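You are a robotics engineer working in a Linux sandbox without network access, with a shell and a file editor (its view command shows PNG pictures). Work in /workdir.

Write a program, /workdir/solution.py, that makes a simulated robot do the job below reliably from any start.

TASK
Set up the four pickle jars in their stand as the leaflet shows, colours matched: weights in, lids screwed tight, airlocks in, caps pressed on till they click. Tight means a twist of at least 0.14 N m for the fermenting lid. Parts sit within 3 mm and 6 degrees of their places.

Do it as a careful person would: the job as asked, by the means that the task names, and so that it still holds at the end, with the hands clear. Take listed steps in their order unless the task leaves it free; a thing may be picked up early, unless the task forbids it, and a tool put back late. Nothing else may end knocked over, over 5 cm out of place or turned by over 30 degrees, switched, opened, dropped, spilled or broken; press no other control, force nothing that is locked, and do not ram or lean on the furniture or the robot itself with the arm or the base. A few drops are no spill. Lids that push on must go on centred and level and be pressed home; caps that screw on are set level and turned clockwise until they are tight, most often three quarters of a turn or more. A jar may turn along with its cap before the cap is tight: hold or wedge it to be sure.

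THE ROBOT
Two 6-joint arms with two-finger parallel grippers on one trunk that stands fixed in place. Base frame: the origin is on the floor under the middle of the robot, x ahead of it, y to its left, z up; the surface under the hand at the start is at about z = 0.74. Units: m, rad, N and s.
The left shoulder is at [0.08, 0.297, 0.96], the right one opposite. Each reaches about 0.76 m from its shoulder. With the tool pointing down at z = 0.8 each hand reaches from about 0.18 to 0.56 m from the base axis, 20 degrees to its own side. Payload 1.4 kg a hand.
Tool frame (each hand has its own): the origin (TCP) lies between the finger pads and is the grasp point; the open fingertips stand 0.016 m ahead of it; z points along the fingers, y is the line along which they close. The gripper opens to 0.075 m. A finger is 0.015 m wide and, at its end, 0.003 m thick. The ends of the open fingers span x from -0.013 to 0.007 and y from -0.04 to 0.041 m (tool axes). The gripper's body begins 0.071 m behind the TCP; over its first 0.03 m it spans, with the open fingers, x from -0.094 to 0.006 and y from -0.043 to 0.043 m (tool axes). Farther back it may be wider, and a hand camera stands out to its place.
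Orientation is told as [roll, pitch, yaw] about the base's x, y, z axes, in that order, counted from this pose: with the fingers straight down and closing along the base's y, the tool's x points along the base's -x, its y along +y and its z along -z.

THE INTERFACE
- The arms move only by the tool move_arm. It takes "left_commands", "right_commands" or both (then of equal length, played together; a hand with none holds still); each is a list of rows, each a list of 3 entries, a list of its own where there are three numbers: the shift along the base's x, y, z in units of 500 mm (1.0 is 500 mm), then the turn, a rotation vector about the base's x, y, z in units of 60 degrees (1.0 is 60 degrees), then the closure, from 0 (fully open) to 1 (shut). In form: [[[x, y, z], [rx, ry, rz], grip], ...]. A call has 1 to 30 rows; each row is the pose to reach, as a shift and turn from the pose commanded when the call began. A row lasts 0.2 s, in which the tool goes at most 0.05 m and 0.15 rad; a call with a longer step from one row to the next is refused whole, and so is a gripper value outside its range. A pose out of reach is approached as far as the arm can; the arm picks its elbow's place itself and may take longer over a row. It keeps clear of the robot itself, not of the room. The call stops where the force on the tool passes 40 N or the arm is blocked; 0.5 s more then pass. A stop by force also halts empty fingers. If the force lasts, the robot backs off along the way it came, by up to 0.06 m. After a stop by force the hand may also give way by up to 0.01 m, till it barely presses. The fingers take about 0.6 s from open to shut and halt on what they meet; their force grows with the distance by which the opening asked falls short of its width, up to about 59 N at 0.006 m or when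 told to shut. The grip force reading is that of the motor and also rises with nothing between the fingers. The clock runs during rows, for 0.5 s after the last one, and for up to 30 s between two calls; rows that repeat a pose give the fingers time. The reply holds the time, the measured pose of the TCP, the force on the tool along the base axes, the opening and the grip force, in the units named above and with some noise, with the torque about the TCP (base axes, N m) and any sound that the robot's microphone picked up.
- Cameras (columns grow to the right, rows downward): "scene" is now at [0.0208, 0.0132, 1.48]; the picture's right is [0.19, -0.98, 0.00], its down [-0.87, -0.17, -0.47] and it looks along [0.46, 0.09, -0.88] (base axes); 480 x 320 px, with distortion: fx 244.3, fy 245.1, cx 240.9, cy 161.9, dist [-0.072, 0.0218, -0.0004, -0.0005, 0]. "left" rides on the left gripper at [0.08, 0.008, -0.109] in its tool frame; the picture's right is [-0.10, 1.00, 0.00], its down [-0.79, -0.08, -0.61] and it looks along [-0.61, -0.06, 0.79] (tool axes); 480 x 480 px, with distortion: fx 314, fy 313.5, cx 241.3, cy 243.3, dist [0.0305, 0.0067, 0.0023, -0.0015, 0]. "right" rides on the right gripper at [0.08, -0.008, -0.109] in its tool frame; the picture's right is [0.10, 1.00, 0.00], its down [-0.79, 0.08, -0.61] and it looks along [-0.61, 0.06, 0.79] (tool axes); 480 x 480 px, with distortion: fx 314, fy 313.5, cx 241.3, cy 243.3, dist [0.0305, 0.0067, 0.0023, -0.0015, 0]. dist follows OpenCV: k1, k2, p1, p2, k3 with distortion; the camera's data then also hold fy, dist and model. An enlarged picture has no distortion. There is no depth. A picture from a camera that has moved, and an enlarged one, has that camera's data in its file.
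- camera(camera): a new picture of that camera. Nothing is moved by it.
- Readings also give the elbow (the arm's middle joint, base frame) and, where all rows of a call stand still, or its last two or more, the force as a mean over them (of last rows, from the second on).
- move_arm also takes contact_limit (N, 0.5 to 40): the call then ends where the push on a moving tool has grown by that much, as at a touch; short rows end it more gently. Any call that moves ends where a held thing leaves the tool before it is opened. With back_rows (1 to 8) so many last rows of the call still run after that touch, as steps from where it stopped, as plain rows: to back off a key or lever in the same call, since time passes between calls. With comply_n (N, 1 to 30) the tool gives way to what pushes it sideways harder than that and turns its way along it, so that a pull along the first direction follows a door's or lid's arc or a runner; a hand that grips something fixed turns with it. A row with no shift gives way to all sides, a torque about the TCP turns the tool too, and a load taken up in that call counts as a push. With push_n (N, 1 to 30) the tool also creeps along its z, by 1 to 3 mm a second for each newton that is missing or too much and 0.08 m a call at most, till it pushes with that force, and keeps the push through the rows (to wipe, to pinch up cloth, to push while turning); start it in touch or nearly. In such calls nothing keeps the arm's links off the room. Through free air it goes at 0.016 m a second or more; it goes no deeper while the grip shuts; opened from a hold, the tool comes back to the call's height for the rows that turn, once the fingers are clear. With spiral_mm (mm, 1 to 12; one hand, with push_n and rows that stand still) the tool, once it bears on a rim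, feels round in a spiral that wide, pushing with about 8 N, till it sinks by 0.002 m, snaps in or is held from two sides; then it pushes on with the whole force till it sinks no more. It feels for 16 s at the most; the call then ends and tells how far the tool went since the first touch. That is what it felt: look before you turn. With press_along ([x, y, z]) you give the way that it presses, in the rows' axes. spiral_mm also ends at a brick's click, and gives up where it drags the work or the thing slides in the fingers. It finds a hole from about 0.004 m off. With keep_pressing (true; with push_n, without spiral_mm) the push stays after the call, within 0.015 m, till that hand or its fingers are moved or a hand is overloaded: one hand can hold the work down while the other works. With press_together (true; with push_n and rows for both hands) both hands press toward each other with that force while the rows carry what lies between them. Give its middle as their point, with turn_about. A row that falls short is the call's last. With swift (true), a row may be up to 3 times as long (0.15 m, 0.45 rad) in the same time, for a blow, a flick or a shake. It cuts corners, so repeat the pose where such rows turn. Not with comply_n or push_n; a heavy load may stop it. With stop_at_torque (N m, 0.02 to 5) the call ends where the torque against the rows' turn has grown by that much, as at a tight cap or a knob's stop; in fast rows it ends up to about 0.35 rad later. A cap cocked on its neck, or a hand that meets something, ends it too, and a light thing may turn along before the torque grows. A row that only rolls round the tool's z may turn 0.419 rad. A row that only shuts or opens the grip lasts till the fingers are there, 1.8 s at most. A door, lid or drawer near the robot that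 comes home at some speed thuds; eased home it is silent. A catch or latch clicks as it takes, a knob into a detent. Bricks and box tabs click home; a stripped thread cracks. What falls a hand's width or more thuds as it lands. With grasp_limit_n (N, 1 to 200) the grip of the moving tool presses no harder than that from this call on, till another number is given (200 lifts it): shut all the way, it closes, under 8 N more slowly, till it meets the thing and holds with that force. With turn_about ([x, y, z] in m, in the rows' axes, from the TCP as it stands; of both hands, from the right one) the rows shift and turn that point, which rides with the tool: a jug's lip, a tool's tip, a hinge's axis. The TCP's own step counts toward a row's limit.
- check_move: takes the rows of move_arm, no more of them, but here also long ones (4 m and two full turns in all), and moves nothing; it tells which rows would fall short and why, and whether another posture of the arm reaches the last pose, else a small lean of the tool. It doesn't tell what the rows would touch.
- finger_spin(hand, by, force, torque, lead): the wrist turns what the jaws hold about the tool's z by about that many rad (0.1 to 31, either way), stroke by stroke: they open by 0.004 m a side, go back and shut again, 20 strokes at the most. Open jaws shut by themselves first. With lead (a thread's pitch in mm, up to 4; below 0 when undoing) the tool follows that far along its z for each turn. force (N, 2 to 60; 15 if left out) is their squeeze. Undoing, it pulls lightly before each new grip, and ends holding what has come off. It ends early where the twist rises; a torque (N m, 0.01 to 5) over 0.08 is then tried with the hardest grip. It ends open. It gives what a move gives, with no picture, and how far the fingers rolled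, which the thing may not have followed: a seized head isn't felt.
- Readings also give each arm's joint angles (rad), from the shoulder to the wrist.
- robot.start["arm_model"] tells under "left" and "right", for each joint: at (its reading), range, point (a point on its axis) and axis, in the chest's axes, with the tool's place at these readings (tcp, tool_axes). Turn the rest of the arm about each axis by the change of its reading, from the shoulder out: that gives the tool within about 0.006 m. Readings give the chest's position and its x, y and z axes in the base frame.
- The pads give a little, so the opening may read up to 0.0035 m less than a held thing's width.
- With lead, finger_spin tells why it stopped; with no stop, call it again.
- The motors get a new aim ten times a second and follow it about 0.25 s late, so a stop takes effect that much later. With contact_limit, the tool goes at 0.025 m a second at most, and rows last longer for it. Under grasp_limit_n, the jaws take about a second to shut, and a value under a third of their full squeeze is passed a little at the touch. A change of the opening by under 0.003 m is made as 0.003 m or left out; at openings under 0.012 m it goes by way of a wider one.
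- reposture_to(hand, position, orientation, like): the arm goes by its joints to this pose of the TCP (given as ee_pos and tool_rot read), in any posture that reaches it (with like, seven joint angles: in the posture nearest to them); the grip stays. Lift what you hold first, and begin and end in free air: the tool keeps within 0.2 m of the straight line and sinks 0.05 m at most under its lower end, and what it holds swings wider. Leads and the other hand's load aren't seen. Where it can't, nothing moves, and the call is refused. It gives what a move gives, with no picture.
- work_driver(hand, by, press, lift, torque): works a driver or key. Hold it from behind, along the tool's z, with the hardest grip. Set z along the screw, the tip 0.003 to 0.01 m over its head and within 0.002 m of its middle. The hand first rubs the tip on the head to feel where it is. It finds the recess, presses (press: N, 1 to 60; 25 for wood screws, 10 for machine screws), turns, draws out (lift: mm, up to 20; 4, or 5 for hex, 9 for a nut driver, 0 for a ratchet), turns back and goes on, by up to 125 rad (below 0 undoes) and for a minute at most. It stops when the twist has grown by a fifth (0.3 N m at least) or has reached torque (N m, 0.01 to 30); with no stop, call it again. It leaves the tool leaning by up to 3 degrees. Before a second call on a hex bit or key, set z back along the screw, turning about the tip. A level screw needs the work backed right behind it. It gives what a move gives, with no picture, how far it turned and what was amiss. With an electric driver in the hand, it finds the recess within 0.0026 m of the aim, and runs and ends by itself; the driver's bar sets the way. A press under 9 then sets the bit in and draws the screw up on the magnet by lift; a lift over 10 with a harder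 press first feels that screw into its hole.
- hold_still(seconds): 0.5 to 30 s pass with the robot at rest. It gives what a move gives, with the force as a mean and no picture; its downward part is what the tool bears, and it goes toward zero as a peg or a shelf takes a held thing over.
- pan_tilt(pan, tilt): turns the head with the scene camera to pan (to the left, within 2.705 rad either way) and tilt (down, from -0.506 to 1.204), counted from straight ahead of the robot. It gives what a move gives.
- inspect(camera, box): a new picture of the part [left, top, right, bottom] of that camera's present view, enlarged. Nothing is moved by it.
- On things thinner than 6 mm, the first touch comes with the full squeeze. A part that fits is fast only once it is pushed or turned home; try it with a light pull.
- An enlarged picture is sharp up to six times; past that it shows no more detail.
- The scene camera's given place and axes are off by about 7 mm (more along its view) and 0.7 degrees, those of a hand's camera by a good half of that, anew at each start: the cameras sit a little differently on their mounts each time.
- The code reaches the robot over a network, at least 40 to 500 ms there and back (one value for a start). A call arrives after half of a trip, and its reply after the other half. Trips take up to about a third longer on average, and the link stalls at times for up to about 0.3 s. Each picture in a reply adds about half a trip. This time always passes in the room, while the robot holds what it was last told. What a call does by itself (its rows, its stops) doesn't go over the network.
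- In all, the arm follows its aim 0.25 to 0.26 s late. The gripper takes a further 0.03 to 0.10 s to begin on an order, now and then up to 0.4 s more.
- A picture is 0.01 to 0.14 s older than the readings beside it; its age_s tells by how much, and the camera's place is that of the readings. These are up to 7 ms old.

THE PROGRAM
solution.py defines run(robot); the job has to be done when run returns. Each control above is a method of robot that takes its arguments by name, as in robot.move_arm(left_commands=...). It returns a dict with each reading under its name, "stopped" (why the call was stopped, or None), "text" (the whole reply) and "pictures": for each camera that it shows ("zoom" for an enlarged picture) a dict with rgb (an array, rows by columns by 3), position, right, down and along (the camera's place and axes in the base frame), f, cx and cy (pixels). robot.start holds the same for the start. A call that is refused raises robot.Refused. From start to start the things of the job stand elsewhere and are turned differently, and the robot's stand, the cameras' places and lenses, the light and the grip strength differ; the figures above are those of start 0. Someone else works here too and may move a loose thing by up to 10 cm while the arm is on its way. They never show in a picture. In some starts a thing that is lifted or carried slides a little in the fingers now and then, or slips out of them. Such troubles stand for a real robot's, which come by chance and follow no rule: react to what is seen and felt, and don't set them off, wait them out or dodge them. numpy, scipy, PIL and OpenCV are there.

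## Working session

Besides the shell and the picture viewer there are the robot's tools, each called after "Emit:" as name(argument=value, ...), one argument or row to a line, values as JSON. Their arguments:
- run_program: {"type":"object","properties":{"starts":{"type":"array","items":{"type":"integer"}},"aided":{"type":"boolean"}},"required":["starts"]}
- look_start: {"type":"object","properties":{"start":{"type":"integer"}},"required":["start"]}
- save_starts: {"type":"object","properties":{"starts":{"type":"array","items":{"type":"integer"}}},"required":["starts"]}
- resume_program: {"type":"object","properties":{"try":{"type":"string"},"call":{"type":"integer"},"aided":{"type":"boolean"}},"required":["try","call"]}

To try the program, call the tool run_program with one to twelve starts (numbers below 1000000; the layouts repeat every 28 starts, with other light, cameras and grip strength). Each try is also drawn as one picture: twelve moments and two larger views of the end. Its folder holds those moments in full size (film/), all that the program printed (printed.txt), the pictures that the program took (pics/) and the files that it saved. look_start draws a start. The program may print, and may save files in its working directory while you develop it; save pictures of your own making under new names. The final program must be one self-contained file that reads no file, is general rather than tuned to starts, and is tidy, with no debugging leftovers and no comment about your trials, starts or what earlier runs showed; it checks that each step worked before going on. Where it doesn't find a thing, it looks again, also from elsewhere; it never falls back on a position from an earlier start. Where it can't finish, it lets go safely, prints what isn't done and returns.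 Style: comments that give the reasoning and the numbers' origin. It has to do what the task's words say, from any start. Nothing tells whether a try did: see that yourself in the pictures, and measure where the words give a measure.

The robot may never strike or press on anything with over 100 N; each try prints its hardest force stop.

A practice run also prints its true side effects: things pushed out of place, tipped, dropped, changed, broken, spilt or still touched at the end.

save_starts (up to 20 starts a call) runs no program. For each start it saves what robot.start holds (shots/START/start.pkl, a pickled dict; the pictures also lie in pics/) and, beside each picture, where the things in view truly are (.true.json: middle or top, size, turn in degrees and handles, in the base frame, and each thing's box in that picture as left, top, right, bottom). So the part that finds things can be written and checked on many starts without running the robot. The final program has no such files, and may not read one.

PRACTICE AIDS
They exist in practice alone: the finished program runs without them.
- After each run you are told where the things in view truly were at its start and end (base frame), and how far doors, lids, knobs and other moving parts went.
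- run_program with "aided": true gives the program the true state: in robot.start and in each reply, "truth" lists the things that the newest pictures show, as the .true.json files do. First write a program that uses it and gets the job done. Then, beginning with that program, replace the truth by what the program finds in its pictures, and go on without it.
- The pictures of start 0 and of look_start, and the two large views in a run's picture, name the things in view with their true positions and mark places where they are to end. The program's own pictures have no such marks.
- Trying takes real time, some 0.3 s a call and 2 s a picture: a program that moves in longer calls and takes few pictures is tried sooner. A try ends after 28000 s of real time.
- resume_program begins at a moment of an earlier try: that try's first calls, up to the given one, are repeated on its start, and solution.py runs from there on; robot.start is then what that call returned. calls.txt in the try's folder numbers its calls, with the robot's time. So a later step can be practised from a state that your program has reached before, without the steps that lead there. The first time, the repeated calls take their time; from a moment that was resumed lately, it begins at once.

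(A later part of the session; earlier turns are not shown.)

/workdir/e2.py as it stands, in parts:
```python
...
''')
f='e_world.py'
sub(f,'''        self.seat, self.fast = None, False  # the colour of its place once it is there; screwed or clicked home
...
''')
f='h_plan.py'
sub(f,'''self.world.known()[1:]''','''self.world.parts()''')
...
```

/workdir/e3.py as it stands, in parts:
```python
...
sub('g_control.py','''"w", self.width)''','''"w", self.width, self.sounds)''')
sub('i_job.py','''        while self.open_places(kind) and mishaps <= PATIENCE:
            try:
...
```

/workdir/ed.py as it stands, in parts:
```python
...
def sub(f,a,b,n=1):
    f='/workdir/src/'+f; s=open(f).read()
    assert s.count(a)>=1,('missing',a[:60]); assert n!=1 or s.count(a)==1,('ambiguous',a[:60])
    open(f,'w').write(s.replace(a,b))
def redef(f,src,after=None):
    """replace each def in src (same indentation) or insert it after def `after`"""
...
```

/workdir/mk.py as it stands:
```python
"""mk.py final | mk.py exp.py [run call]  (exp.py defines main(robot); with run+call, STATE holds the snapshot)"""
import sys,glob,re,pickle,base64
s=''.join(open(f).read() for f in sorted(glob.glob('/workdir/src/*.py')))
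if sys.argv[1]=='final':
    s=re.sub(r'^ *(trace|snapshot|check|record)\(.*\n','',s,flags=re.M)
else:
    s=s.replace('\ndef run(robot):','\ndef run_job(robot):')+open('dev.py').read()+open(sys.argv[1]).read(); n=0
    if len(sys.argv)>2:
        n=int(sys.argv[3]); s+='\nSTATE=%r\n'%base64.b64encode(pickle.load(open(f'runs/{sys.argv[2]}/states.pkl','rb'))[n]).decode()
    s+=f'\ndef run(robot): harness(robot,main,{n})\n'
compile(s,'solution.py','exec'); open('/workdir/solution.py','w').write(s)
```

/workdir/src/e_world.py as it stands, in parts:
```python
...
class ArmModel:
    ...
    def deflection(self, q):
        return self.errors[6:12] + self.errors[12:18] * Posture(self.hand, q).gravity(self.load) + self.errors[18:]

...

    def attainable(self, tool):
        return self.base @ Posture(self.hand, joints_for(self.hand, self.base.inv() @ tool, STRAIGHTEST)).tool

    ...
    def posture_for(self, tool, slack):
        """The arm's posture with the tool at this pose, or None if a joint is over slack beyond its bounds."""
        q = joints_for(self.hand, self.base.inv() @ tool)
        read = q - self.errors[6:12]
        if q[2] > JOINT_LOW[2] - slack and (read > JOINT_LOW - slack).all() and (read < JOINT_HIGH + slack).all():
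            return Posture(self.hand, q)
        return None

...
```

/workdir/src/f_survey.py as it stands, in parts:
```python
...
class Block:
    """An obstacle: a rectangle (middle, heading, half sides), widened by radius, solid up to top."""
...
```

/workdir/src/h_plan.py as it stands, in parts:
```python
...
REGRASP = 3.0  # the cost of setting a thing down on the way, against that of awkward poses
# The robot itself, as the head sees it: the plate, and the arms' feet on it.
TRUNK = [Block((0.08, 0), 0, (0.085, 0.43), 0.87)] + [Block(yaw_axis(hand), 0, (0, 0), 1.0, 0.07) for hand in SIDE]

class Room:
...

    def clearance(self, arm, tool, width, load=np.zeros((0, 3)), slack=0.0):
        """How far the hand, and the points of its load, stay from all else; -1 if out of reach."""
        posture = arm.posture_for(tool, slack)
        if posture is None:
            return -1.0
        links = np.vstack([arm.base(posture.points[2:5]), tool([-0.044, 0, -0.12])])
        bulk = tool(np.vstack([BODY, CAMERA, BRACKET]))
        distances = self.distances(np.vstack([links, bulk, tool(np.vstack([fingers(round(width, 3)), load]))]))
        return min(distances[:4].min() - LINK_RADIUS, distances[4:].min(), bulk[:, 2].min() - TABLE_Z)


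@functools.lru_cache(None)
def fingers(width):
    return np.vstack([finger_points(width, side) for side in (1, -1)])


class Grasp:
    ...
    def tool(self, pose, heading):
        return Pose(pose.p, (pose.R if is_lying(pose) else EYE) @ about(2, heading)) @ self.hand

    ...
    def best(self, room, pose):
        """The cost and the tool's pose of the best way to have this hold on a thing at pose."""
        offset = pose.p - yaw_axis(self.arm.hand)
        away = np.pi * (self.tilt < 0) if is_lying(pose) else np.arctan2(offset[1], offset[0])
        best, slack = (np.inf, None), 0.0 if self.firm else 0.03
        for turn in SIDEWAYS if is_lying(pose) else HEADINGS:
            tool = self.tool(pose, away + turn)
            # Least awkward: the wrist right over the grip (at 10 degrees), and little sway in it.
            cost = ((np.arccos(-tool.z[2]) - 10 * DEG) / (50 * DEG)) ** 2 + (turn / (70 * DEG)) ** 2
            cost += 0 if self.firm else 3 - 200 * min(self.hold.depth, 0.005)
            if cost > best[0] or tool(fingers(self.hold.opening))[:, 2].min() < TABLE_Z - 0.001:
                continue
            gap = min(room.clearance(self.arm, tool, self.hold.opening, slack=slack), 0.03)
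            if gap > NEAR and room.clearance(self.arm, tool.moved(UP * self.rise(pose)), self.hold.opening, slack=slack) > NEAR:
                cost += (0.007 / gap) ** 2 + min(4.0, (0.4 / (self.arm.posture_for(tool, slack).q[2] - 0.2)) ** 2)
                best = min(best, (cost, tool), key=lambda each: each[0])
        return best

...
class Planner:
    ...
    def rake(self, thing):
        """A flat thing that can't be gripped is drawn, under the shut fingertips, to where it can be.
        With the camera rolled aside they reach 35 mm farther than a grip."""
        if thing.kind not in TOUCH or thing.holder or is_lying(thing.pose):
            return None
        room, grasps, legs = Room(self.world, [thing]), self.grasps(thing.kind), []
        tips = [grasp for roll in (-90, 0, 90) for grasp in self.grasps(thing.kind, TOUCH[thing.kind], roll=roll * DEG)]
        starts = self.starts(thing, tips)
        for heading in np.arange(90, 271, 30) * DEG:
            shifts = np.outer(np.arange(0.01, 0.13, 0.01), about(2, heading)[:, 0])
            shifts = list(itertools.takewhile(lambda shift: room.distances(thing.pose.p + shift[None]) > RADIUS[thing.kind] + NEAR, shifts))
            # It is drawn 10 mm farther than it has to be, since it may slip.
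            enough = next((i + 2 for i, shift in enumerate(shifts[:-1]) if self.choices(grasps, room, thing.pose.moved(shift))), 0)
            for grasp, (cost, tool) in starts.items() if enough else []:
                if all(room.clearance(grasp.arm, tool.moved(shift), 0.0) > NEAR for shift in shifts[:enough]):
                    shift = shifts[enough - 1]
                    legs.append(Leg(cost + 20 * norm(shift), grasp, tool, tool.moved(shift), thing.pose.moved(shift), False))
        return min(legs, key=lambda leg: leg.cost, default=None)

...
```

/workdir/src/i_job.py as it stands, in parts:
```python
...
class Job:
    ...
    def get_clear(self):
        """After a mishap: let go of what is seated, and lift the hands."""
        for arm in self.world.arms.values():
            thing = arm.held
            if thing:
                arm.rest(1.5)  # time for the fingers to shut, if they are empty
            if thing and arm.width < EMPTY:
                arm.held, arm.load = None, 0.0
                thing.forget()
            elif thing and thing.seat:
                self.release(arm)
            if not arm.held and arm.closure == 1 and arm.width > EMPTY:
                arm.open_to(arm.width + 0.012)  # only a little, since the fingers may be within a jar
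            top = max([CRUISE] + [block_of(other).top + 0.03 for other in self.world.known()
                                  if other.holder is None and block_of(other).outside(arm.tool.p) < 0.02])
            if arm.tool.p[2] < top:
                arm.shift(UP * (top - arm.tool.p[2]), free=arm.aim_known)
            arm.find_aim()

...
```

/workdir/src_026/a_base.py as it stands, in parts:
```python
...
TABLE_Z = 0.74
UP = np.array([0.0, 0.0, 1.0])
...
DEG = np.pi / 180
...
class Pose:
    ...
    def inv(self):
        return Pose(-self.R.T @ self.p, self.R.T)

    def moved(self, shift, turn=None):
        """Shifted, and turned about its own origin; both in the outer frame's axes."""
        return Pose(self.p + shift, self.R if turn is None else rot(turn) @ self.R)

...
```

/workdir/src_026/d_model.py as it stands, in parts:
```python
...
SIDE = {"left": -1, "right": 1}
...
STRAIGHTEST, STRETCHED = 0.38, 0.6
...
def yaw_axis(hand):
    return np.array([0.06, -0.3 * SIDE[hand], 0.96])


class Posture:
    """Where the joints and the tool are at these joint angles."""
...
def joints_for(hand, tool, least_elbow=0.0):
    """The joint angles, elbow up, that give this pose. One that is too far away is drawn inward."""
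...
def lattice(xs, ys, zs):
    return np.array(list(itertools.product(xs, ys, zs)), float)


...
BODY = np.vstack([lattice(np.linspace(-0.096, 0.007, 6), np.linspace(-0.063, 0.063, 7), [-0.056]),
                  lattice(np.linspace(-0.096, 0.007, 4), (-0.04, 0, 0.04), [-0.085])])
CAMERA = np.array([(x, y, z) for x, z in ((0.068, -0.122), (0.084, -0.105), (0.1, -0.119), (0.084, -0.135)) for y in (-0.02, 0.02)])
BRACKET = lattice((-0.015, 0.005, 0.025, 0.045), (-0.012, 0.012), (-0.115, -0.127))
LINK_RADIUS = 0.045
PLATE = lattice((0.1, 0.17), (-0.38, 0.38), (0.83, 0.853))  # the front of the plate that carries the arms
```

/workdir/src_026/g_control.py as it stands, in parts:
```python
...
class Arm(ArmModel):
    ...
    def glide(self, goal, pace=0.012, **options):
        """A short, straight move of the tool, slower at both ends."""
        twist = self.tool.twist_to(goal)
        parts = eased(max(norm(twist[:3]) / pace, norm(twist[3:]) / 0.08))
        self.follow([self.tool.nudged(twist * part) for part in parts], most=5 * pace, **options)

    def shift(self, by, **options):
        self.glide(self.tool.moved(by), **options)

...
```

View /tmp/m.png

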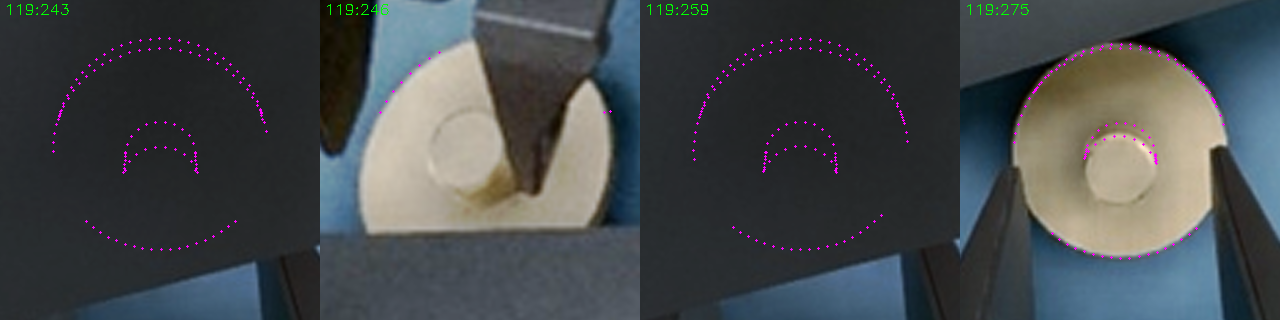

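```bash
cd /workdir && sed -n '/^class World/,$p' src/f_survey.py
```

```text
class World:
    def __init__(self, robot, arm_type):
        self.robot, self.belief = robot, Belief()
        self.arms = {hand: arm_type(self, hand, robot.start) for hand in SIDE}
        self.stand = Thing(self.belief, "stand")
        self.things = [self.stand] + [Thing(self.belief, kind, colour if kind in ("jar", "lid") else None)
                                      for kind in HEIGHT for colour in COLOURS]
        self.head = self.leaflet = self.rack = None
        self.table = Block((0.6, 0), 0, (0.35, 0.7), TABLE_Z)  # a first guess, until it is seen

    def known(self, kind=None):
        return [thing for thing in self.things if thing.local is not None and kind in (None, thing.kind)]

    def parts(self):
        return [thing for thing in self.known() if thing is not self.stand]

    def seated(self, kind, colour):
        return self.stand if kind == "stand" else next((thing for thing in self.known(kind) if thing.seat == colour), None)

    def stack(self, colour):
        return [thing for thing in self.known() if thing.seat == colour]

    def read(self, reading):
        for arm in self.arms.values():
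            arm.read(reading)

    def scene(self, without=None):
        scene = [(thing.kind, thing.colour, thing.pose) for thing in self.known() if thing is not without]
        if self.rack:
            heading = self.rack.heading + np.argmax(self.rack.half) * np.pi / 2
            scene.append(("rack", None, Pose(np.r_[self.rack.middle, TABLE_Z], about(2, heading))))
        return scene

    def enlarge(self, camera, box):
        return self.robot.inspect(camera=camera.hand, box=box)["pictures"]["zoom"]

    def prepare(self, data, camera):
        """Mark where the robot hides the view, and even out the light by the table's colour."""
        picture = Picture(data)
        picture.pose, picture.backdrop = camera.view()[0], self.backdrop
        hulls = [hull for arm in self.arms.values() for hull in arm.hulls(arm is not camera)]
        for hull in hulls + [PLATE] * (camera is self.head):
            picture.hide(hull)
        grid = lattice(np.arange(8, picture.size[0], 12), np.arange(8, picture.size[1], 12), [0])[:, :2].astype(int)
        grid = grid[picture.shows(grid) & (self.table.outside(picture.on_plane(grid, TABLE_Z)) < -0.02)]
        colours = picture.rgb[grid[:, 1], grid[:, 0]].astype(float)
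        colours = colours[(colours[:, 2] > 1.12 * colours[:, 0]) & (colours[:, 2] > colours[:, 1])]
        if len(colours) > 60:  # the table's sheen shifts its colour, so only half of a cast is taken out
            gain = np.log(PAINT["table"] / np.median(colours, axis=0))
            camera.gain = np.exp(np.clip((gain + gain.mean()) / 2, -0.6, 0.9))
        # Burnt-out white has to stay white, so the curve bends at the middle.
        curve = np.dstack([np.interp(np.arange(256), (0, 150 / max(gain, 1), 255), (0, 150 * min(gain, 1), 255))
                           for gain in camera.gain])
        picture.rgb = cv2.LUT(picture.rgb, curve.astype(np.uint8))
        return picture

    def backdrop(self, points):
        """The colour seen toward these points of the table's plane: the table's, or that of leaflet and walls."""
        pale = self.table.outside(points) > 0
        if self.leaflet:
            pale |= self.leaflet.outside(points) < -0.005
        return np.where(pale[:, None], np.array(PAINT["wall"], float), PAINT["table"])

    def through_hand(self, arm):
        picture = self.prepare(self.enlarge(arm, [0, 0, 480, 480]), arm)
        arm.calibrate_mount(picture)
        return picture

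    def through_head(self, point, zoom):
        return self.prepare(self.enlarge(self.head, self.head.box(point, zoom)), self.head)

    def panorama(self):
        """The table in six enlarged pictures, joined into one."""
        head = self.head
        f, centre, size = 2.9 * head.f, np.array([800.0, 340.0]), (1600, 690)
        joined, filled = np.zeros(size[::-1] + (3,), np.uint8), np.zeros(size[::-1], bool)
        for left, top in itertools.product((8, 162, 316), (58, 166)):
            data = self.enlarge(head, [left, top, left + 162, top + 110])
            tile = self.prepare(data, head)
            move = np.c_[f / tile.f * np.eye(2), centre - f / tile.f * tile.centre]
            tile = cv2.warpAffine(np.dstack([tile.rgb, 255 - 255 * tile.hidden]), move, size)
            whole = tile[..., 3] == 255
            joined[whole], filled = tile[whole, :3], filled | whole
        picture = Picture(dict(data, rgb=joined, f=f, cx=centre[0], cy=centre[1]))
        picture.pose, picture.backdrop, picture.hidden[~filled] = head.pose, self.backdrop, 1
        return picture

    def measure(self, picture, camera, thing):
        """Fit a known thing and learn from it. True if seen, False if surely not there, else None."""
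        eye, eye_slopes = camera.view()
        picture.pose = eye
        pose, slopes = thing.frame()
        distance = (thing.middle - eye.p) @ eye.z
        slopes = slopes - carried(eye_slopes, pose.p - eye.p)
        # No fit is trusted beyond 0.15 mm plus a quarter of a pixel.
        floor = 1.5e-4 + 0.25 * distance / picture.f
        floor = np.diag([floor] * 3 + [floor / (0.15 if thing is self.stand else 0.03)] * 3) ** 2
        expected = slopes @ self.belief.cov @ slopes.T + floor
        radius = min(70, 2 * np.sqrt(np.trace((2 * expected + thing.freedom())[:3, :3]) / 2) * picture.f / distance)
        # Distance shows only in a thing's size: to a pixel, or to five where fingers hide its sides.
        depth = (5 if thing.holder else 1) * distance ** 2 / (picture.f * 2 * RADIUS.get(thing.kind, STAND_HIGH[0]))
        ray = np.r_[depth * unit(thing.middle - eye.p), 0, 0, 0]
        floor, expected = floor + np.outer(ray, ray), expected + np.outer(ray, ray)
        fit = Fit(picture, thing.kind, thing.colour, pose, self.scene(thing), 2 * expected + thing.freedom(), radius)
        trace("   ", camera.hand, thing, fit.count, round(fit.in_view, 2), round(fit.score, 2), np.round(pose.twist_to(fit.pose) * ([1e3] * 3 + [57] * 3), 1))
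        # The wider the search, the better a chance match can be; the stand's straight edges match easily.
        least = np.interp(radius * distance / picture.f, (0.015, 0.04), (0.62, 0.75) if thing is self.stand else (SEEN, 0.65))
        seated = isinstance(thing.parent, Thing)
        if fit.count < 20 or fit.score < least:  # in the stand, glass and neighbours blur a thing's edges
            clear = fit.in_view > 0.7 and fit.count >= 40 and self.unhidden(eye, thing) and not (seated and fit.score > 0.3)
            return False if clear else None
        pull = fit.information @ pose.twist_to(fit.pose) + fit.pull
        jump = np.linalg.solve(np.eye(6) + fit.information @ expected, pull)
        if jump @ expected @ jump > 16:  # more than four sigmas: the thing has shifted, or the fit is wrong
            if seated or (thing.holder and camera is self.head):  # the head sees little of what a hand holds
                return True
            thing.loosen(thing.freedom())
        blunt = np.linalg.inv(np.eye(6) + fit.information @ floor)
        self.belief.update(slopes, blunt @ fit.information, blunt @ pull)
        return True

    def unhidden(self, eye, thing):
        if thing is self.stand:
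            return False
        points = thing.pose(lattice((-0.7, 0.7), (-0.7, 0.7), (0.2, 0.9)) * [RADIUS[thing.kind], RADIUS[thing.kind], HEIGHT[thing.kind]])
        depth = cast(eye.p, unit(points - eye.p), self.scene(thing))[0]
        return np.mean(depth > np.linalg.norm(points - eye.p, axis=1)) > 0.7

    def turn_round(self, picture, thing):
        """A lying thing fits fairly well end for end, too. If a close picture suits that better, it is taken so."""
        radius, poses = 0.008 * picture.f / norm(thing.middle - picture.pose.p), (thing.pose, end_for_end(thing.kind, thing.pose))
        own, other = (Fit(picture, thing.kind, thing.colour, pose, self.scene(thing), spread(0.004, 0.002, DEG, 3 * DEG), radius)
                      for pose in poses)
        trace("REP ends", thing, own.count, round(own.score, 2), other.count, round(other.score, 2))
        better = min(own.count, other.count) > 100 and other.score > own.score + 0.04
        if better:
            thing.put(poses[1], sliding(thing.kind, poses[1], 0.004))
        return better

    def observe(self, picture, camera, first=(), most=21):
        """Measure the things in view, the given ones first, then the plainest. Returns each one's verdict."""
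        def plainness(thing):
            return norm(thing.middle - picture.pose.p) / RADIUS.get(thing.kind, 0.1)

        def in_view(thing):
            margin = -0.6 * picture.f * RADIUS.get(thing.kind, 0.2) / norm(thing.middle - picture.pose.p)
            pixel = picture.project(thing.middle)
            return ((thing.middle - picture.pose.p) @ picture.pose.z > 0.05
                    and (pixel > margin).all() and (pixel < picture.size - margin).all())

        rest = sorted((thing for thing in self.known() if thing not in first), key=plainness)
        chosen = [thing for thing in list(first) + rest if in_view(thing)][:most]
        return {thing: self.measure(picture, camera, thing) for thing in chosen}

    def align(self, picture, arm):
        """Large corrections are not linear, so a first pass only brings an arm's model near the truth.

        Round things of a colour of their own come first: a wide search can't mistake them."""
        cov, head, poses = self.belief.cov.copy(), self.head.pose, [thing.local for thing in self.things]
        self.observe(picture, arm, self.known("lid") + self.known("jar"), 7)
        self.belief.cov, self.head.pose = cov, head
        for thing, pose in zip(self.things, poses):
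            thing.local = pose

    def map_room(self, picture):
        """The table, and the white leaflet that stands on it."""
        top = (likeness(picture.rgb, PAINT["table"]) > 0.55).astype(np.uint8)
        top = largest_patch(cv2.morphologyEx(top, cv2.MORPH_OPEN, disc(3)))
        self.table = Block.around(picture.on_plane(pixels_of(top), TABLE_Z), TABLE_Z)
        paper = ((likeness(picture.rgb, PAINT["white"]) > 0.45) & self.over_table(picture)).astype(np.uint8)
        paper = cv2.morphologyEx(paper, cv2.MORPH_CLOSE, disc(3))
        paper = largest_patch(cv2.morphologyEx(paper, cv2.MORPH_OPEN, np.ones((7, 45))))  # wider than any part
        if paper.sum() > 2000:
            hull = picture.on_plane(cv2.convexHull(pixels_of(paper))[:, 0], TABLE_Z)
            sides = [(a, b) for a, b in zip(hull, np.roll(hull, 1, 0)) if a[0] + b[0] < 2 * hull[:, 0].max() - 0.08]
            a, b = max(sides, key=lambda side: abs(side[0][1] - side[1][1]))  # its foot
            R = rot(swing(EYE[1], (a - b) * np.sign(a[1] - b[1])))
            foot = (hull - a) @ R
            ends = foot[foot[:, 0] < 0.04, 1]
            self.leaflet = Block(a + R @ [0.1, (ends.min() + ends.max()) / 2, 0], np.arctan2(R[1, 0], R[0, 0]),
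                                 (0.105, np.ptp(ends) / 2 + 0.01), TABLE_Z + 0.4)

    def over_table(self, picture):
        return (self.table.outside(picture.floor()) < -0.01) & (picture.hidden == 0)

    def find_rack(self, picture):
        """The low, dark wooden rack is whatever brown on the table no known thing accounts for."""
        red, blue = picture.rgb[..., 0], picture.rgb[..., 2]
        brown = ((red > blue) & (red < 190) & self.over_table(picture)).astype(np.uint8)
        for thing in self.parts():
            cv2.fillConvexPoly(brown, cv2.convexHull(picture.project(thing.pose(envelope(thing.kind, 0.005))).astype(np.int32)), 0)
        for block in filter(None, [self.leaflet, *map(block_of, self.known("stand"))]):
            brown[block.outside(picture.floor()) < 0.03] = 0
        count, labels, stats, middles = cv2.connectedComponentsWithStats(cv2.morphologyEx(brown, cv2.MORPH_OPEN, disc(4)))
        areas = stats[:, cv2.CC_STAT_AREA] * (np.arange(count) > 0)
        if areas.max() > 600:
            pieces = np.flatnonzero((areas > 250) & (np.abs(middles - middles[np.argmax(areas)]) < (190, 40)).all(1))
            # Its top and its front show; either end may be hidden.
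            points = picture.on_plane(pixels_of(np.isin(labels, pieces)), TABLE_Z + RACK_HIGH[2] / 2)
            self.rack = Block.around(points, TABLE_Z + RACK_HIGH[2])
            half, length = self.rack.half, np.argmax(self.rack.half)
            half[length] = max(half[length], 2 * RACK_HIGH[0] - half[length])
            half[1 - length] = max(RACK_HIGH[1], half[1 - length] - 0.007)

    def find_stand(self, picture):
        """Two of its labels, patches of their colours at the right distance, give a guess to fit."""
        labels = {colour: picture.on_plane(patches(picture, PAINT[colour], 0.007)[:20], TABLE_Z + STAND_HIGH[2])
                  for colour in COLOURS}
        guesses, best = [stand.pose for stand in self.known("stand")], None
        for a, b in sorted(itertools.combinations(COLOURS, 2), key=lambda pair: POCKET_X[pair[0]] - POCKET_X[pair[1]]):
            for first, last in itertools.product(labels[a], labels[b]):
                if abs(norm(last - first) / (POCKET_X[b] - POCKET_X[a]) - 1) < 0.15:
                    R = about(2, np.arctan2(*(last - first)[1::-1]))
                    guesses.append(Pose((first + last) / 2 - R @ [(POCKET_X[a] + POCKET_X[b]) / 2, LABEL_Y, STAND_HIGH[2]], R))
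            fits = [Fit(picture, "stand", None, guess, self.scene(self.stand), spread(0.02, 0.01, DEG, 0.05), 20) for guess in guesses]
            guesses, best = [], max(filter(None, fits + [best]), key=lambda fit: fit.score, default=None)
            if best and best.score > 0.7:
                break
        trace("stand", best and best.score)
        if best and best.score > FOUND + 0.1 and best.count > 100:
            flat = Pose(picture.on_plane(picture.project(best.pose.p), TABLE_Z), rot(swing(best.pose.z, UP)) @ best.pose.R)
            if self.stand.local is None or norm(self.stand.pose.twist_to(flat) * [1, 1, 0, 0, 0, 0.2]) > 0.012:
                self.stand.put(flat, sliding("stand", flat, 0.02))

    def hints(self, picture, kind, colour):
        """Points of the table over which a patch of this thing's colour lies."""
        paint = PICKLE[colour] if kind == "jar" else PAINT[colour or {"weight": "clay", "cap": "orange"}.get(kind, "white")]
        height, radius = HINT[kind]
        pale = self.leaflet and kind in ("airlock", "weight")  # these would merge with the paper
        peaks = patches(picture, paint, radius, self.leaflet.outside(picture.floor()) > 0 if pale else True)
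        points = picture.on_plane(peaks, TABLE_Z + height)
        free = self.table.outside(points) < -0.005
        if self.leaflet:
            free &= self.leaflet.outside(points) > 0
        if pale:  # before the leaflet only the lower part shows against the table
            cut = self.leaflet.outside(picture.on_plane(peaks, TABLE_Z)) < 0.025
            return np.vstack([points[free], picture.on_plane(peaks[free & cut], TABLE_Z + height / 2)])
        return points[free]

    def taken(self, kind, pose):
        """Whether a thing at this pose would lie within a known one."""
        axis = pose(np.outer((0.1, 0.5, 0.9), UP) * HEIGHT[kind])
        return any(thing.holder is None and block_of(thing).outside(axis).min() < 0.5 * RADIUS[kind] for thing in self.known())

    def try_hint(self, picture, kind, colour, point):
        """Poses at which a thing near this point fits the picture, upright or on its side."""
        reach = picture.f / norm(point - picture.pose.p)
        guess = Pose(np.r_[point[:2], TABLE_Z])
        fits = [Fit(picture, kind, colour, guess, self.scene(), spread(0.015, 0.003, DEG), 0.018 * reach)]
        if fits[0].score < 0.8 and kind in ("airlock", "jar"):
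            point = picture.on_plane(picture.project(point), TABLE_Z + RADIUS[kind])
            guesses = [lying(point, heading, kind) for heading in np.arange(0, 360, 15) * DEG]
            edges = [Edges(picture, kind, colour, guess, [], 24) for guess in guesses]
            scores = np.array([each.search(0.028 * reach)[1] if len(each) > 12 else 0 for each in edges])
            prior = spread(0.015, 0.003, DEG, 0.2)
            for guess in (guesses[i] for i in np.argsort(-scores)[:2] if scores[i] > 0.35):
                fits.append(Fit(picture, kind, colour, guess, self.scene(), prior, 0.028 * reach))
                guess = end_for_end(kind, resting(picture, kind, fits[-1].pose))
                fits.append(Fit(picture, kind, colour, guess, self.scene(), prior, 0.008 * reach))
        poses = [resting(picture, kind, fit.pose) for fit in fits if fit.score > SEEN and fit.count >= 40]
        return [pose for pose in poses if self.table.outside(pose.p) < 0 and not self.taken(kind, pose)]

    def vote(self, pictures, kind, colour, pose, others):
        """How well edges and colours bear a pose out, over all pictures that show it apart from its like."""
        total, weights = 0.0, 0.1
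        for picture in pictures:
            if any(covers(picture, kind, other, pose) for like, own, other in others if (like, own) == (kind, colour)):
                continue
            radius = 0.005 * picture.f / norm(pose.p - picture.pose.p)
            fit = Fit(picture, kind, colour, pose, others, spread(0.002, 0.001, 0.5 * DEG), radius)
            weight = min(1.0, fit.count / 100)
            if weight:
                total += weight * np.sqrt(fit.score * agreement(picture, kind, colour, fit.pose, others))
                weights += weight
        return total / weights - 0.05 * is_lying(pose)

    def review(self, pictures):
        """Give up loose things that these pictures, taken together, don't bear out."""
        for thing in sorted(self.parts(), key=lambda thing: not is_lying(thing.pose)):
            vote = self.vote(pictures, thing.kind, thing.colour, thing.pose, self.scene(thing))
            trace("  review", thing, thing.pose.p, round(vote, 2))
            if thing.seat is None and vote < KEPT:
                thing.forget()

    def search(self, pictures):
        """Try the missing things at their hints. Plain ones go first, so that they can't pass for others."""
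        for kinds, least in ((("lid", "cap", "weight"), FOUND + 0.08), (("jar", "airlock", "lid", "cap", "weight"), FOUND)):
            for kind, colour in dict.fromkeys((t.kind, t.colour) for kind in kinds for t in self.things if t.kind == kind):
                vacant = [t for t in self.things if (t.kind, t.colour) == (kind, colour) and t.local is None]
                poses = [pose for picture in pictures if vacant for point in self.hints(picture, kind, colour)[:16]
                         if not self.taken(kind, Pose(point)) for pose in self.try_hint(picture, kind, colour, point)]
                votes = [self.vote(pictures, kind, colour, pose, self.scene()) for pose in poses]
                for i in np.argsort(votes)[::-1]:
                    trace("  cand", kind, colour, round(votes[i], 2), least, poses[i].p, is_lying(poses[i]), len(vacant))
                    if (vacant and votes[i] > least and not self.taken(kind, poses[i])
                            and self.vote(pictures, kind, colour, poses[i], self.scene()) > least):
                        vacant.pop().put(poses[i], sliding(kind, poses[i], 0.004))

    def search_again(self, pictures, seated):
        """Search for what is missing. These things are only given up as seated if they show elsewhere."""
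        self.search(pictures)
        states = {thing: (thing.local, thing.parent, thing.seat, thing.fast) for thing in seated if thing.seat}
        for thing in states:
            thing.forget()
        if states:
            self.search(pictures)
        for thing, state in states.items():
            if thing.local is None and (state[1].seat or state[1] is self.stand):
                thing.local, thing.parent, thing.seat, thing.fast = state
```

```bash
cd /workdir && sed -n '/def hide/,/^$/p' src/c_vision.py; cat fk.py | head -70
```

```text
    def hide(self, points):
        """Mark the convex hull of these points as hidden."""
        points = points[(points - self.pose.p) @ self.pose.z > 0.015]
        if len(points) > 2:
            hull = cv2.convexHull(np.clip(self.project(points), -9000, 9000).astype(np.int32))
            cv2.fillConvexPoly(self.hidden, hull, 1)

"""kinematic fake: tests planning/logic, no vision. fk.py N (saved layout) or RUN (state after begin)"""
from sn import *
import glob
class Fake:
    Refused=RuntimeError
    def __init__(s,start):
        s.start=start; s.r={k:v for k,v in s.start.items() if k!='pictures'}; s.calls=0; s.rows=0; s.goal=None; s.w=0; s.maxpush=0
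    def move_arm(s,**k):
        s.calls+=1
        for h in SIDE:
            rows=k.get(h+'_commands')
            if not rows: continue
            h0=h
            s.rows+=len(rows); a=s.job.world.arms[h]; last=np.zeros(6)
            for r in rows:
                t=np.r_[np.array(r[0])*0.5,np.array(r[1])*60*DEG]
                assert norm((t-last)[:3])<0.05 and norm(rotvec(rot(t[3:])@rot(last[3:]).T))<0.15,(t,last); last=t
            q=s.goal if s.goal is not None else a.q; s.goal=None
            p=Posture(h,q).tool
            s.r[h+'_ee_pos']=p.p; s.r[h+'_tool_rot']=Rotation.from_matrix(p.R@TOOL_DOWN).as_euler('xyz')
            s.r[h+'_width']=s.w if rows[-1][2]==1 else 0.075*(1-rows[-1][2]); s.r[h+'_ft_torque']=[0,0,0.3*(s.job.doubted is not None and s.job.doubted.turned>5.5)]
        return dict(s.r,stopped=None,text='',heard='snap' if s.maxpush>12 else '')
_drive=Arm.drive
def drive(self,path,*a,**k):
    self.world.robot.goal=path[-1]; self.world.robot.maxpush=np.max(k.get('push',0)); _drive(self,path,*a,**k)
Arm.drive=drive
def layout(n):
    T=[]
    for f in glob.glob(f'shots/{n}/pics/*.true.json'):
        for t in json.load(open(f))['things']:
            if not any(u['centre']==t['centre'] for u in T): T.append(t)
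    return T
def make(n):
    if n.isdigit():
        R=Fake(pickle.load(open(f'shots/{n}/start.pkl','rb'))); j=Job(R); W=j.world; R.job=j
        j.park(W.arms.values())
        for k,c,p in truth_scene(layout(n)):
            t=next(t for t in W.things if t.kind==k and t.local is None and (c is None or t.colour==c)); t.put(p,np.zeros((6,6)))
    else:
        run,_,k=n.partition('@'); k=int(k or min(pickle.load(open(f'runs/{run}/states.pkl','rb')))); j=state(run,k); L=log(run)
        R=Fake(next(L[i][2] for i in range(k,0,-1) if 'left_ee_pos' in L[i][2])); j.robot=j.world.robot=R; R.job=j
    for a in j.world.arms.values(): a.slant=0.0
    for t in j.world.things: t.turned=getattr(t,"turned",0.0); t.misses=0; t.set_aside=False
    if j.world.rack and j.world.rack.top>0.765: j.world.rack.top=0.758; k=np.argmin(j.world.rack.half); j.world.rack.half[k]=0.022; j.world.rack.middle[0]+=0.004
    j.look=lambda arm,things,*a,**k:{t:True for t in things}
    _take=j.take
    def take(thing,g): R.w=HOLD[thing.kind].width; return _take(thing,g)
    j.take=take
    return R,j
def trial(n):
    R,j=make(n); t0=time.time(); out=[]
    _app=j.approach; _sd=j.set_down
    def app(t,g,tool): out.append(f"{'s' if t.seat else t.kind[0]}{g.arm.hand[0].upper()}{g.tilt/DEG:.0f}"); return _app(t,g,tool)
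    def sd(t,l): out[-1]+="*"; return _sd(t,l)
    _rk=j.rake
    def rk(t,l): _rk(t,l); out[-1]+=f"~{norm(l.put.p-l.pick.p):.2f}"
    j.rake=rk
    j.approach=app; j.set_down=sd
    for kind in SEAT:
        try:
            for _ in range(20):
                if j.open_places(kind): j.step(kind); j.planner.tried.clear()
        except Mishap as e:
            left=[t.pose.p[:2].round(3) for t in j.world.known(kind) if not t.seat]
            if left: out.append(f'!! {e} {left}')
    return f"{n} {' '.join(out)} | {R.calls} {R.rows} {round(time.time()-t0)}s"
if __name__=='__main__':
    from multiprocessing import Pool
    for line in Pool(min(8,len(sys.argv)-1)).imap(trial,sys.argv[1:]): print(line)
```

```bash
cd /workdir && for r in runs/02[0156]_* runs/019_*; do grep -H "STOP\|slipped\|badly" $r/trace.txt | grep -v "reach\|blocked\|STOP None\|force" | cut -c1-190 | head -4; done
```

```text
runs/021_start119/trace.txt:145 STOP stopped in row 5 (right hand): the held thing left the tool; the commanded pose is now the measured one 0.0364 [ 2.8  0.1 -2. ]
runs/021_start135/trace.txt:102 STOP stopped in row 6 (left hand): the held thing left the tool; the commanded pose is now the measured one 0.0016 [ 2.  -0.2  0.2]
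runs/026_start116/trace.txt:704 STOP stopped in row 10 (left hand): the held thing left the tool; the commanded pose is now the measured one 0.0067 [-1.6  1.8  0.7]
runs/026_start135/trace.txt:728 STOP stopped in row 9 (left hand): the held thing left the tool; the commanded pose is now the measured one 0.0101 [-0.6  1.8  2.5]
runs/019_start0/trace.txt:1186 STOP stopped in row 2 (right hand): the held thing left the tool; the commanded pose is now the measured one 0.029 [-1.3 -1.3 -0.3]
runs/019_start1/trace.txt:383 STOP stopped in row 2 (left hand): the held thing left the tool; the commanded pose is now the measured one 0.0 [-1.2  0.5 -0.8]
runs/019_start1/trace.txt:861 STOP stopped in row 2 (right hand): the held thing left the tool; the commanded pose is now the measured one 0.0294 [-0.2  0.4  0.1]
runs/019_start1/trace.txt:903 STOP stopped in row 2 (right hand): the held thing left the tool; the commanded pose is now the measured one 0.0291 [ 1.3  0.1 -0.2]
```

```bash
cd /workdir && cat > /tmp/a.py <<'E'
from ed import *
sub('d_model.py','PLATE = lattice((0.1, 0.17), (-0.38, 0.38), (0.83, 0.853))  # the front of the plate that carries the arms',
'''# The plate that carries the arms: its top front corner, as far as check_move keeps a hand off it, and its hull.
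PLATE_CORNER = np.array([0.165, 0.43, 0.87])
PLATE = lattice((0.05, 0.11, 0.175), np.linspace(-0.38, 0.38, 20), (0.83, 0.853))''')
sub('f_survey.py','hulls + [PLATE] * (camera is self.head)','hulls + [PLATE]')
sub('h_plan.py','''# The robot itself, as the head sees it: the plate, and the arms' feet on it.
TRUNK = [Block((0.08, 0), 0, (0.085, 0.43), 0.87)] + [Block(yaw_axis(hand), 0, (0, 0), 1.0, 0.07) for hand in SIDE]''',
'''# The robot itself: the plate, and the arms' feet on it.
TRUNK = [Block((0, 0), 0, PLATE_CORNER[:2], PLATE_CORNER[2])] + [Block(yaw_axis(hand), 0, (0, 0), 1.0, 0.07) for hand in SIDE]''')
redef('h_plan.py','''
    def clearance(self, arm, tool, width, load=np.zeros((0, 3)), slack=0.0):
        """How far the hand, and the points of its load, stay from all else; -1 if out of reach."""
        posture = arm.posture_for(tool, slack)
        if posture is None:
            return -1.0
        links = np.vstack([arm.base(posture.points[2:5]), tool([-0.044, 0, -0.12])])
        bulk, hand = tool(BULK), np.vstack([BULK, fingers(round(width, 3))])
        distances = self.distances(np.vstack([links, tool(np.vstack([hand, load]))]))
        gap = min(distances[:4].min() - LINK_RADIUS, distances[4:].min(), bulk[:, 2].min() - TABLE_Z)
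        if tool.p[0] < 0.32:  # the robot guards its plate by the readings, which differ from the true pose
            read = Posture(arm.hand, posture.q - arm.deflection(posture.q)).tool(hand)
            gap = min(gap, (np.abs(read) - PLATE_CORNER).max(1).min())
        return gap
''')
sub('d_model.py','LINK_RADIUS = 0.045\n','BULK = np.vstack([BODY, CAMERA, BRACKET])\nLINK_RADIUS = 0.045\n')
sub('h_plan.py','''                cost += (0.007 / gap) ** 2 + min(4.0, (0.4 / (self.arm.posture_for(tool, slack).q[2] - 0.2)) ** 2)
''','''                # Near a straight elbow, the joints' friction can read as a force that stops the arm.
                elbow = self.arm.posture_for(tool, slack).q[2]
                cost += (0.007 / gap) ** 2 + (0.4 / (elbow - 0.2)) ** 2 + 100 * max(0.56 - elbow, 0)
''')
sub('e_world.py','''    def attainable(self, tool):
        return self.base @ Posture(self.hand, joints_for(self.hand, self.base.inv() @ tool, STRAIGHTEST)).tool''',
'''    def attainable(self, tool, elbow=STRAIGHTEST):
        """This pose, drawn inward if the elbow would be straighter than that."""
        return self.base @ Posture(self.hand, joints_for(self.hand, self.base.inv() @ tool, elbow)).tool''')
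sub('i_job.py','''                arm.shift(UP * (top - arm.tool.p[2]), free=arm.aim_known)''',
'''                arm.glide(arm.attainable(arm.tool.moved(UP * (top - arm.tool.p[2])), STRETCHED), free=arm.aim_known)''')
sub('h_plan.py','np.arange(90, 271, 30) * DEG:','np.arange(0, 360, 30) * DEG:')
E
python3 - < /tmp/a.py; (time python3 fk.py $(seq 0 27)) 2>&1 | cut -c1-260
```

```text
0 jL20 jR20 jL30 jL50 wL10 wL15 wL15 wL25 lL15 sL10 lR35 sL10 aL10 aL15 cL20 sL15 | 261 2127 39s
1 jR20 jL30 jR40 jL50 wR20 wL20 wL25 wR40 lR25 sR25 lR30 sL30 lR45 sL15 aL25 aL45 cL25 sL30 cR35 sL35 | 356 3076 40s
2 jR40 jL40 jL50 wR20 wL25 wR30 lL25 sL25 lL40 sR30 !! no lid is found that can be brought to its place [array([0.353, 0.185])] aL25 aL35 cR35 sR35 cR45 sL30 | 283 2449 36s
3 jR20 jR20 jL30 jR40 wL15 wL20 wL25 wR40 lR20 sL10 lR20 sL10 aL15 aL25 cR15 sR20 | 267 2273 40s
4 jL20 jR20 jR50 jL50 wL15 wL20 wL25 wL30 lL25 sL10 lR50 sL10 aL20 aL20 cR40 sL25 | 264 2252 37s
5 jL20 jR30 jL20 jL30 wL15 wL15 wL25 wL30 lL30 sL10 lL20 sL10 aL15 aL20 cL30 sL15 | 253 2021 41s
6 jR30 jL30 jR40 jL40* jR10 wR15 wL25 wR30 wL30 lR15 sR10 lR25 sL25 aR20 aL30 cR20 sR25 | 288 2551 46s
7 jR10 jL30 jL30 jR40 wL15 wL10 wL-10* wL15 wL-20* wL25 lL20 sL10 lL10 sL10 aL15 aL15 cR25 sL20 | 284 2380 51s
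8 jL20 jL20 jL40 jR50 wL15 wL20 wL30 wL55 lL25 sL20 lL45 sL10 aL20 aL25 cR40 sL30 | 265 2213 36s
9 jR20 jR20 jR30 jR50 wR15 wL25 wL35 wR40 lR20 sR15 lR30 sR10 aR20 aR45 cR20 sR25 | 256 2057 37s
10 jL10 jR20 jL30 jL30 wL15 wL15 wL25 wL30 lR30 sL10 lL45 sL10 aL15 aL20 cR35 sL20 | 265 2217 38s
11 jR20 jL30 jR40 jL50 wL20 wR20 wL25 wL55 lL25 sL15 lR30 sL25 aL20 aL30 cR35 sL35 | 280 2362 37s
12 jR30 jL30 jL40 jL50 wL15 wL20 wL25 wL35 lL15 sL10 lL20 sL10 aL30 aL40 cR45 sL25 | 256 2091 35s
13 cR20* jR10 jR30 jL30 jR50 wL20 wL25 wL35 wL50 lR20 sR10 lL40 sL10 aL20 aL30 cR25 sR25 cL30 sL25 | 306 2535 47s
14 jL30 jR40 jR40 jL70 wL20 wL30 wL40 wL55 lR25 sR30 lR35 sL20 aL25 aL35 cR40 sR35 | 270 2269 36s
15 jR10 jR20 jR40 jL60 wL15 wR15 wL20 wL45 lR25 sL10 lL30 sL10 aL15 aL20 cL20 sL20 | 260 2157 39s
16 jR10 jL30 jR40 jL40 wR15 wL15 wL15 wL30 lL20 sL10 lL45 sL10 aL15 aL20 cR25 sL25 | 269 2310 40s
17 jR20 jR50 jL50 wR25 wR25 wL30 lR35 sL35 !! no lid is found that can be brought to its place [array([0.321, 0.031])] aL35 cR40 sL40 | 187 1667 25s
18 jR10 jL30 jR20 jL30 wL15 wL10 wR20 wL20 lR15 sL10 lR-20* lR20 sL10 aL15 aL20 cR15 sL20 cR25 sL15 | 314 2787 52s
19 jL20 jR10 jR30 jL40 wL15 wR20 wL15 lL15 sL10 lR25 sL10 aL10 aL40 cR25 sL25 cR40 sL20 | 281 2404 40s
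20 lR45* jR30 jL30 jR50 jR70 wL25 wR25 wL30 lR40 sL40 lL50 sL25 aL30 aL35 cL40 sL35 cR45 sL40 | 310 2653 43s
21 jR20 jL30 jR40 jL40 wL15 wL20 wR15 wL30 lL20 sL15 lR40 sL10 aL20 aL20 cR30 sL25 cR40 sL20 | 303 2613 42s
22 jL20 jR20 jR20 jR40 wL15 wL15 wL20 wL55 lR30 sL10 lL30 sL10 aL15 aL20 cL30 sL15 cR35 sL20 | 288 2305 38s
23 jL20 jL50 jL50 wL20 wL25 wL45 lL25 sL15 lR30 sL25 aL20 aL30 cR35 sL35 cR45 sL25 | 269 2204 34s
24 jR10 jR20 jL20 jL40 wL15 wR30 wR40 wL50 lR15 sL10 lL25 sL10 aL15 aL20 cL40 sL20 | 262 2214 36s
25 jR20 jL40 jR50 jR60 wL20 wL25 wL40 wL55 lR25 sR10 lR25 sL15 aR20 aL20 cR20 sR25 | 267 2259 26s
26 jL20 jL30 jR30 jL30 wL10 wL10 wL15 wR20 lL10 sL10 lL35 sL10 aL15 aL40 cR45 sL20 cR20* cL15 sL15 | 301 2521 23s
27 jR20 jR30 jL40 jR40 wR20 wL25 wL35 wL50 lR25 sR20 lL30 sL30 aL30 aL50 cR30 sR30 cR40 sL35 | 300 2516 19s

real	2m22.003s
user	4m40.111s
sys	0m0.247s
```

```bash
cd /workdir && python3 mk.py xf.py && rm -rf src_028 && cp -r src src_028; cat xf.py; cat ev.py | head -40
```

```text
def main(robot): run_job(robot)
"""ev.py RUNPREFIX: one summary per start"""
import sys,glob,re,pickle,numpy as np
for d in sorted((p for a in sys.argv[1:] for p in glob.glob(f'runs/{a}*')),key=lambda p:(p[5:8],int(p.split('start')[1]))):
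    try: T=open(d+'/trace.txt').read().split('\n')
    except Exception: print(d,'no trace'); continue
    L=pickle.load(open(d+'/log.pkl','rb')); last={}
    W=[]
    for n,name,k,r in L:
        t=r.get('truth') or []
        js=[x for x in t if x['name'].endswith('jar') and x['centre'][2]>0.795]
        for w in t:
            if w['name'].endswith('weight') and abs(w['centre'][2]-0.832)<0.003:
                for j in js:
                    o=np.hypot(*(np.array(w['centre'])-j['centre'])[:2])
                    if o<0.01: last[j['name']]=round(o*1e3,1)
    turns=[l.split() for l in T if 'REP turn' in l]; ends=[]
    for i,t in enumerate(turns):
        if i+1==len(turns) or int(turns[i+1][3])<int(t[3]): ends.append(f'{t[3]}/{float(t[4]):.0f}/{t[5]}')
    clicks=[l.split()[3][:2] for l in T if 'REP click' in l and l.rstrip().endswith('snap')]
    downs=len([l for l in T if 'REP down' in l]); carr=len([l for l in T if re.search(r'PLAN .* (True|False)$',l)])
    pr=[l for l in open(d+'/printed.txt').read().split('\n') if l.strip()]
    print(d[5:],len(L),'calls; carries',carr,'downs',downs,'w',list(map(float,last.values())),'lids',' '.join(ends),'caps',clicks,'|',pr[-1][:60] if pr else '')
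    seen={}
    for l in T:
        if 'MISHAP' in l or 'Error' in l or (re.search('LOST|missing',l) and not l.endswith('[]') and '-v' in sys.argv):
            n,_,m=l.partition(' '); m=re.sub(r'array|; the commanded.*| +(?= )|MISHAP |the |stopped: stopped in row \d+ \(\w+ hand\)|\(the readings.*| at \d+ N','',m)[:110]
            seen.setdefault(m,[]).append(n)
    for m,ns in seen.items(): print('    ',m,','.join(ns[:4]),f'x{len(ns)}' if len(ns)>4 else '')
```

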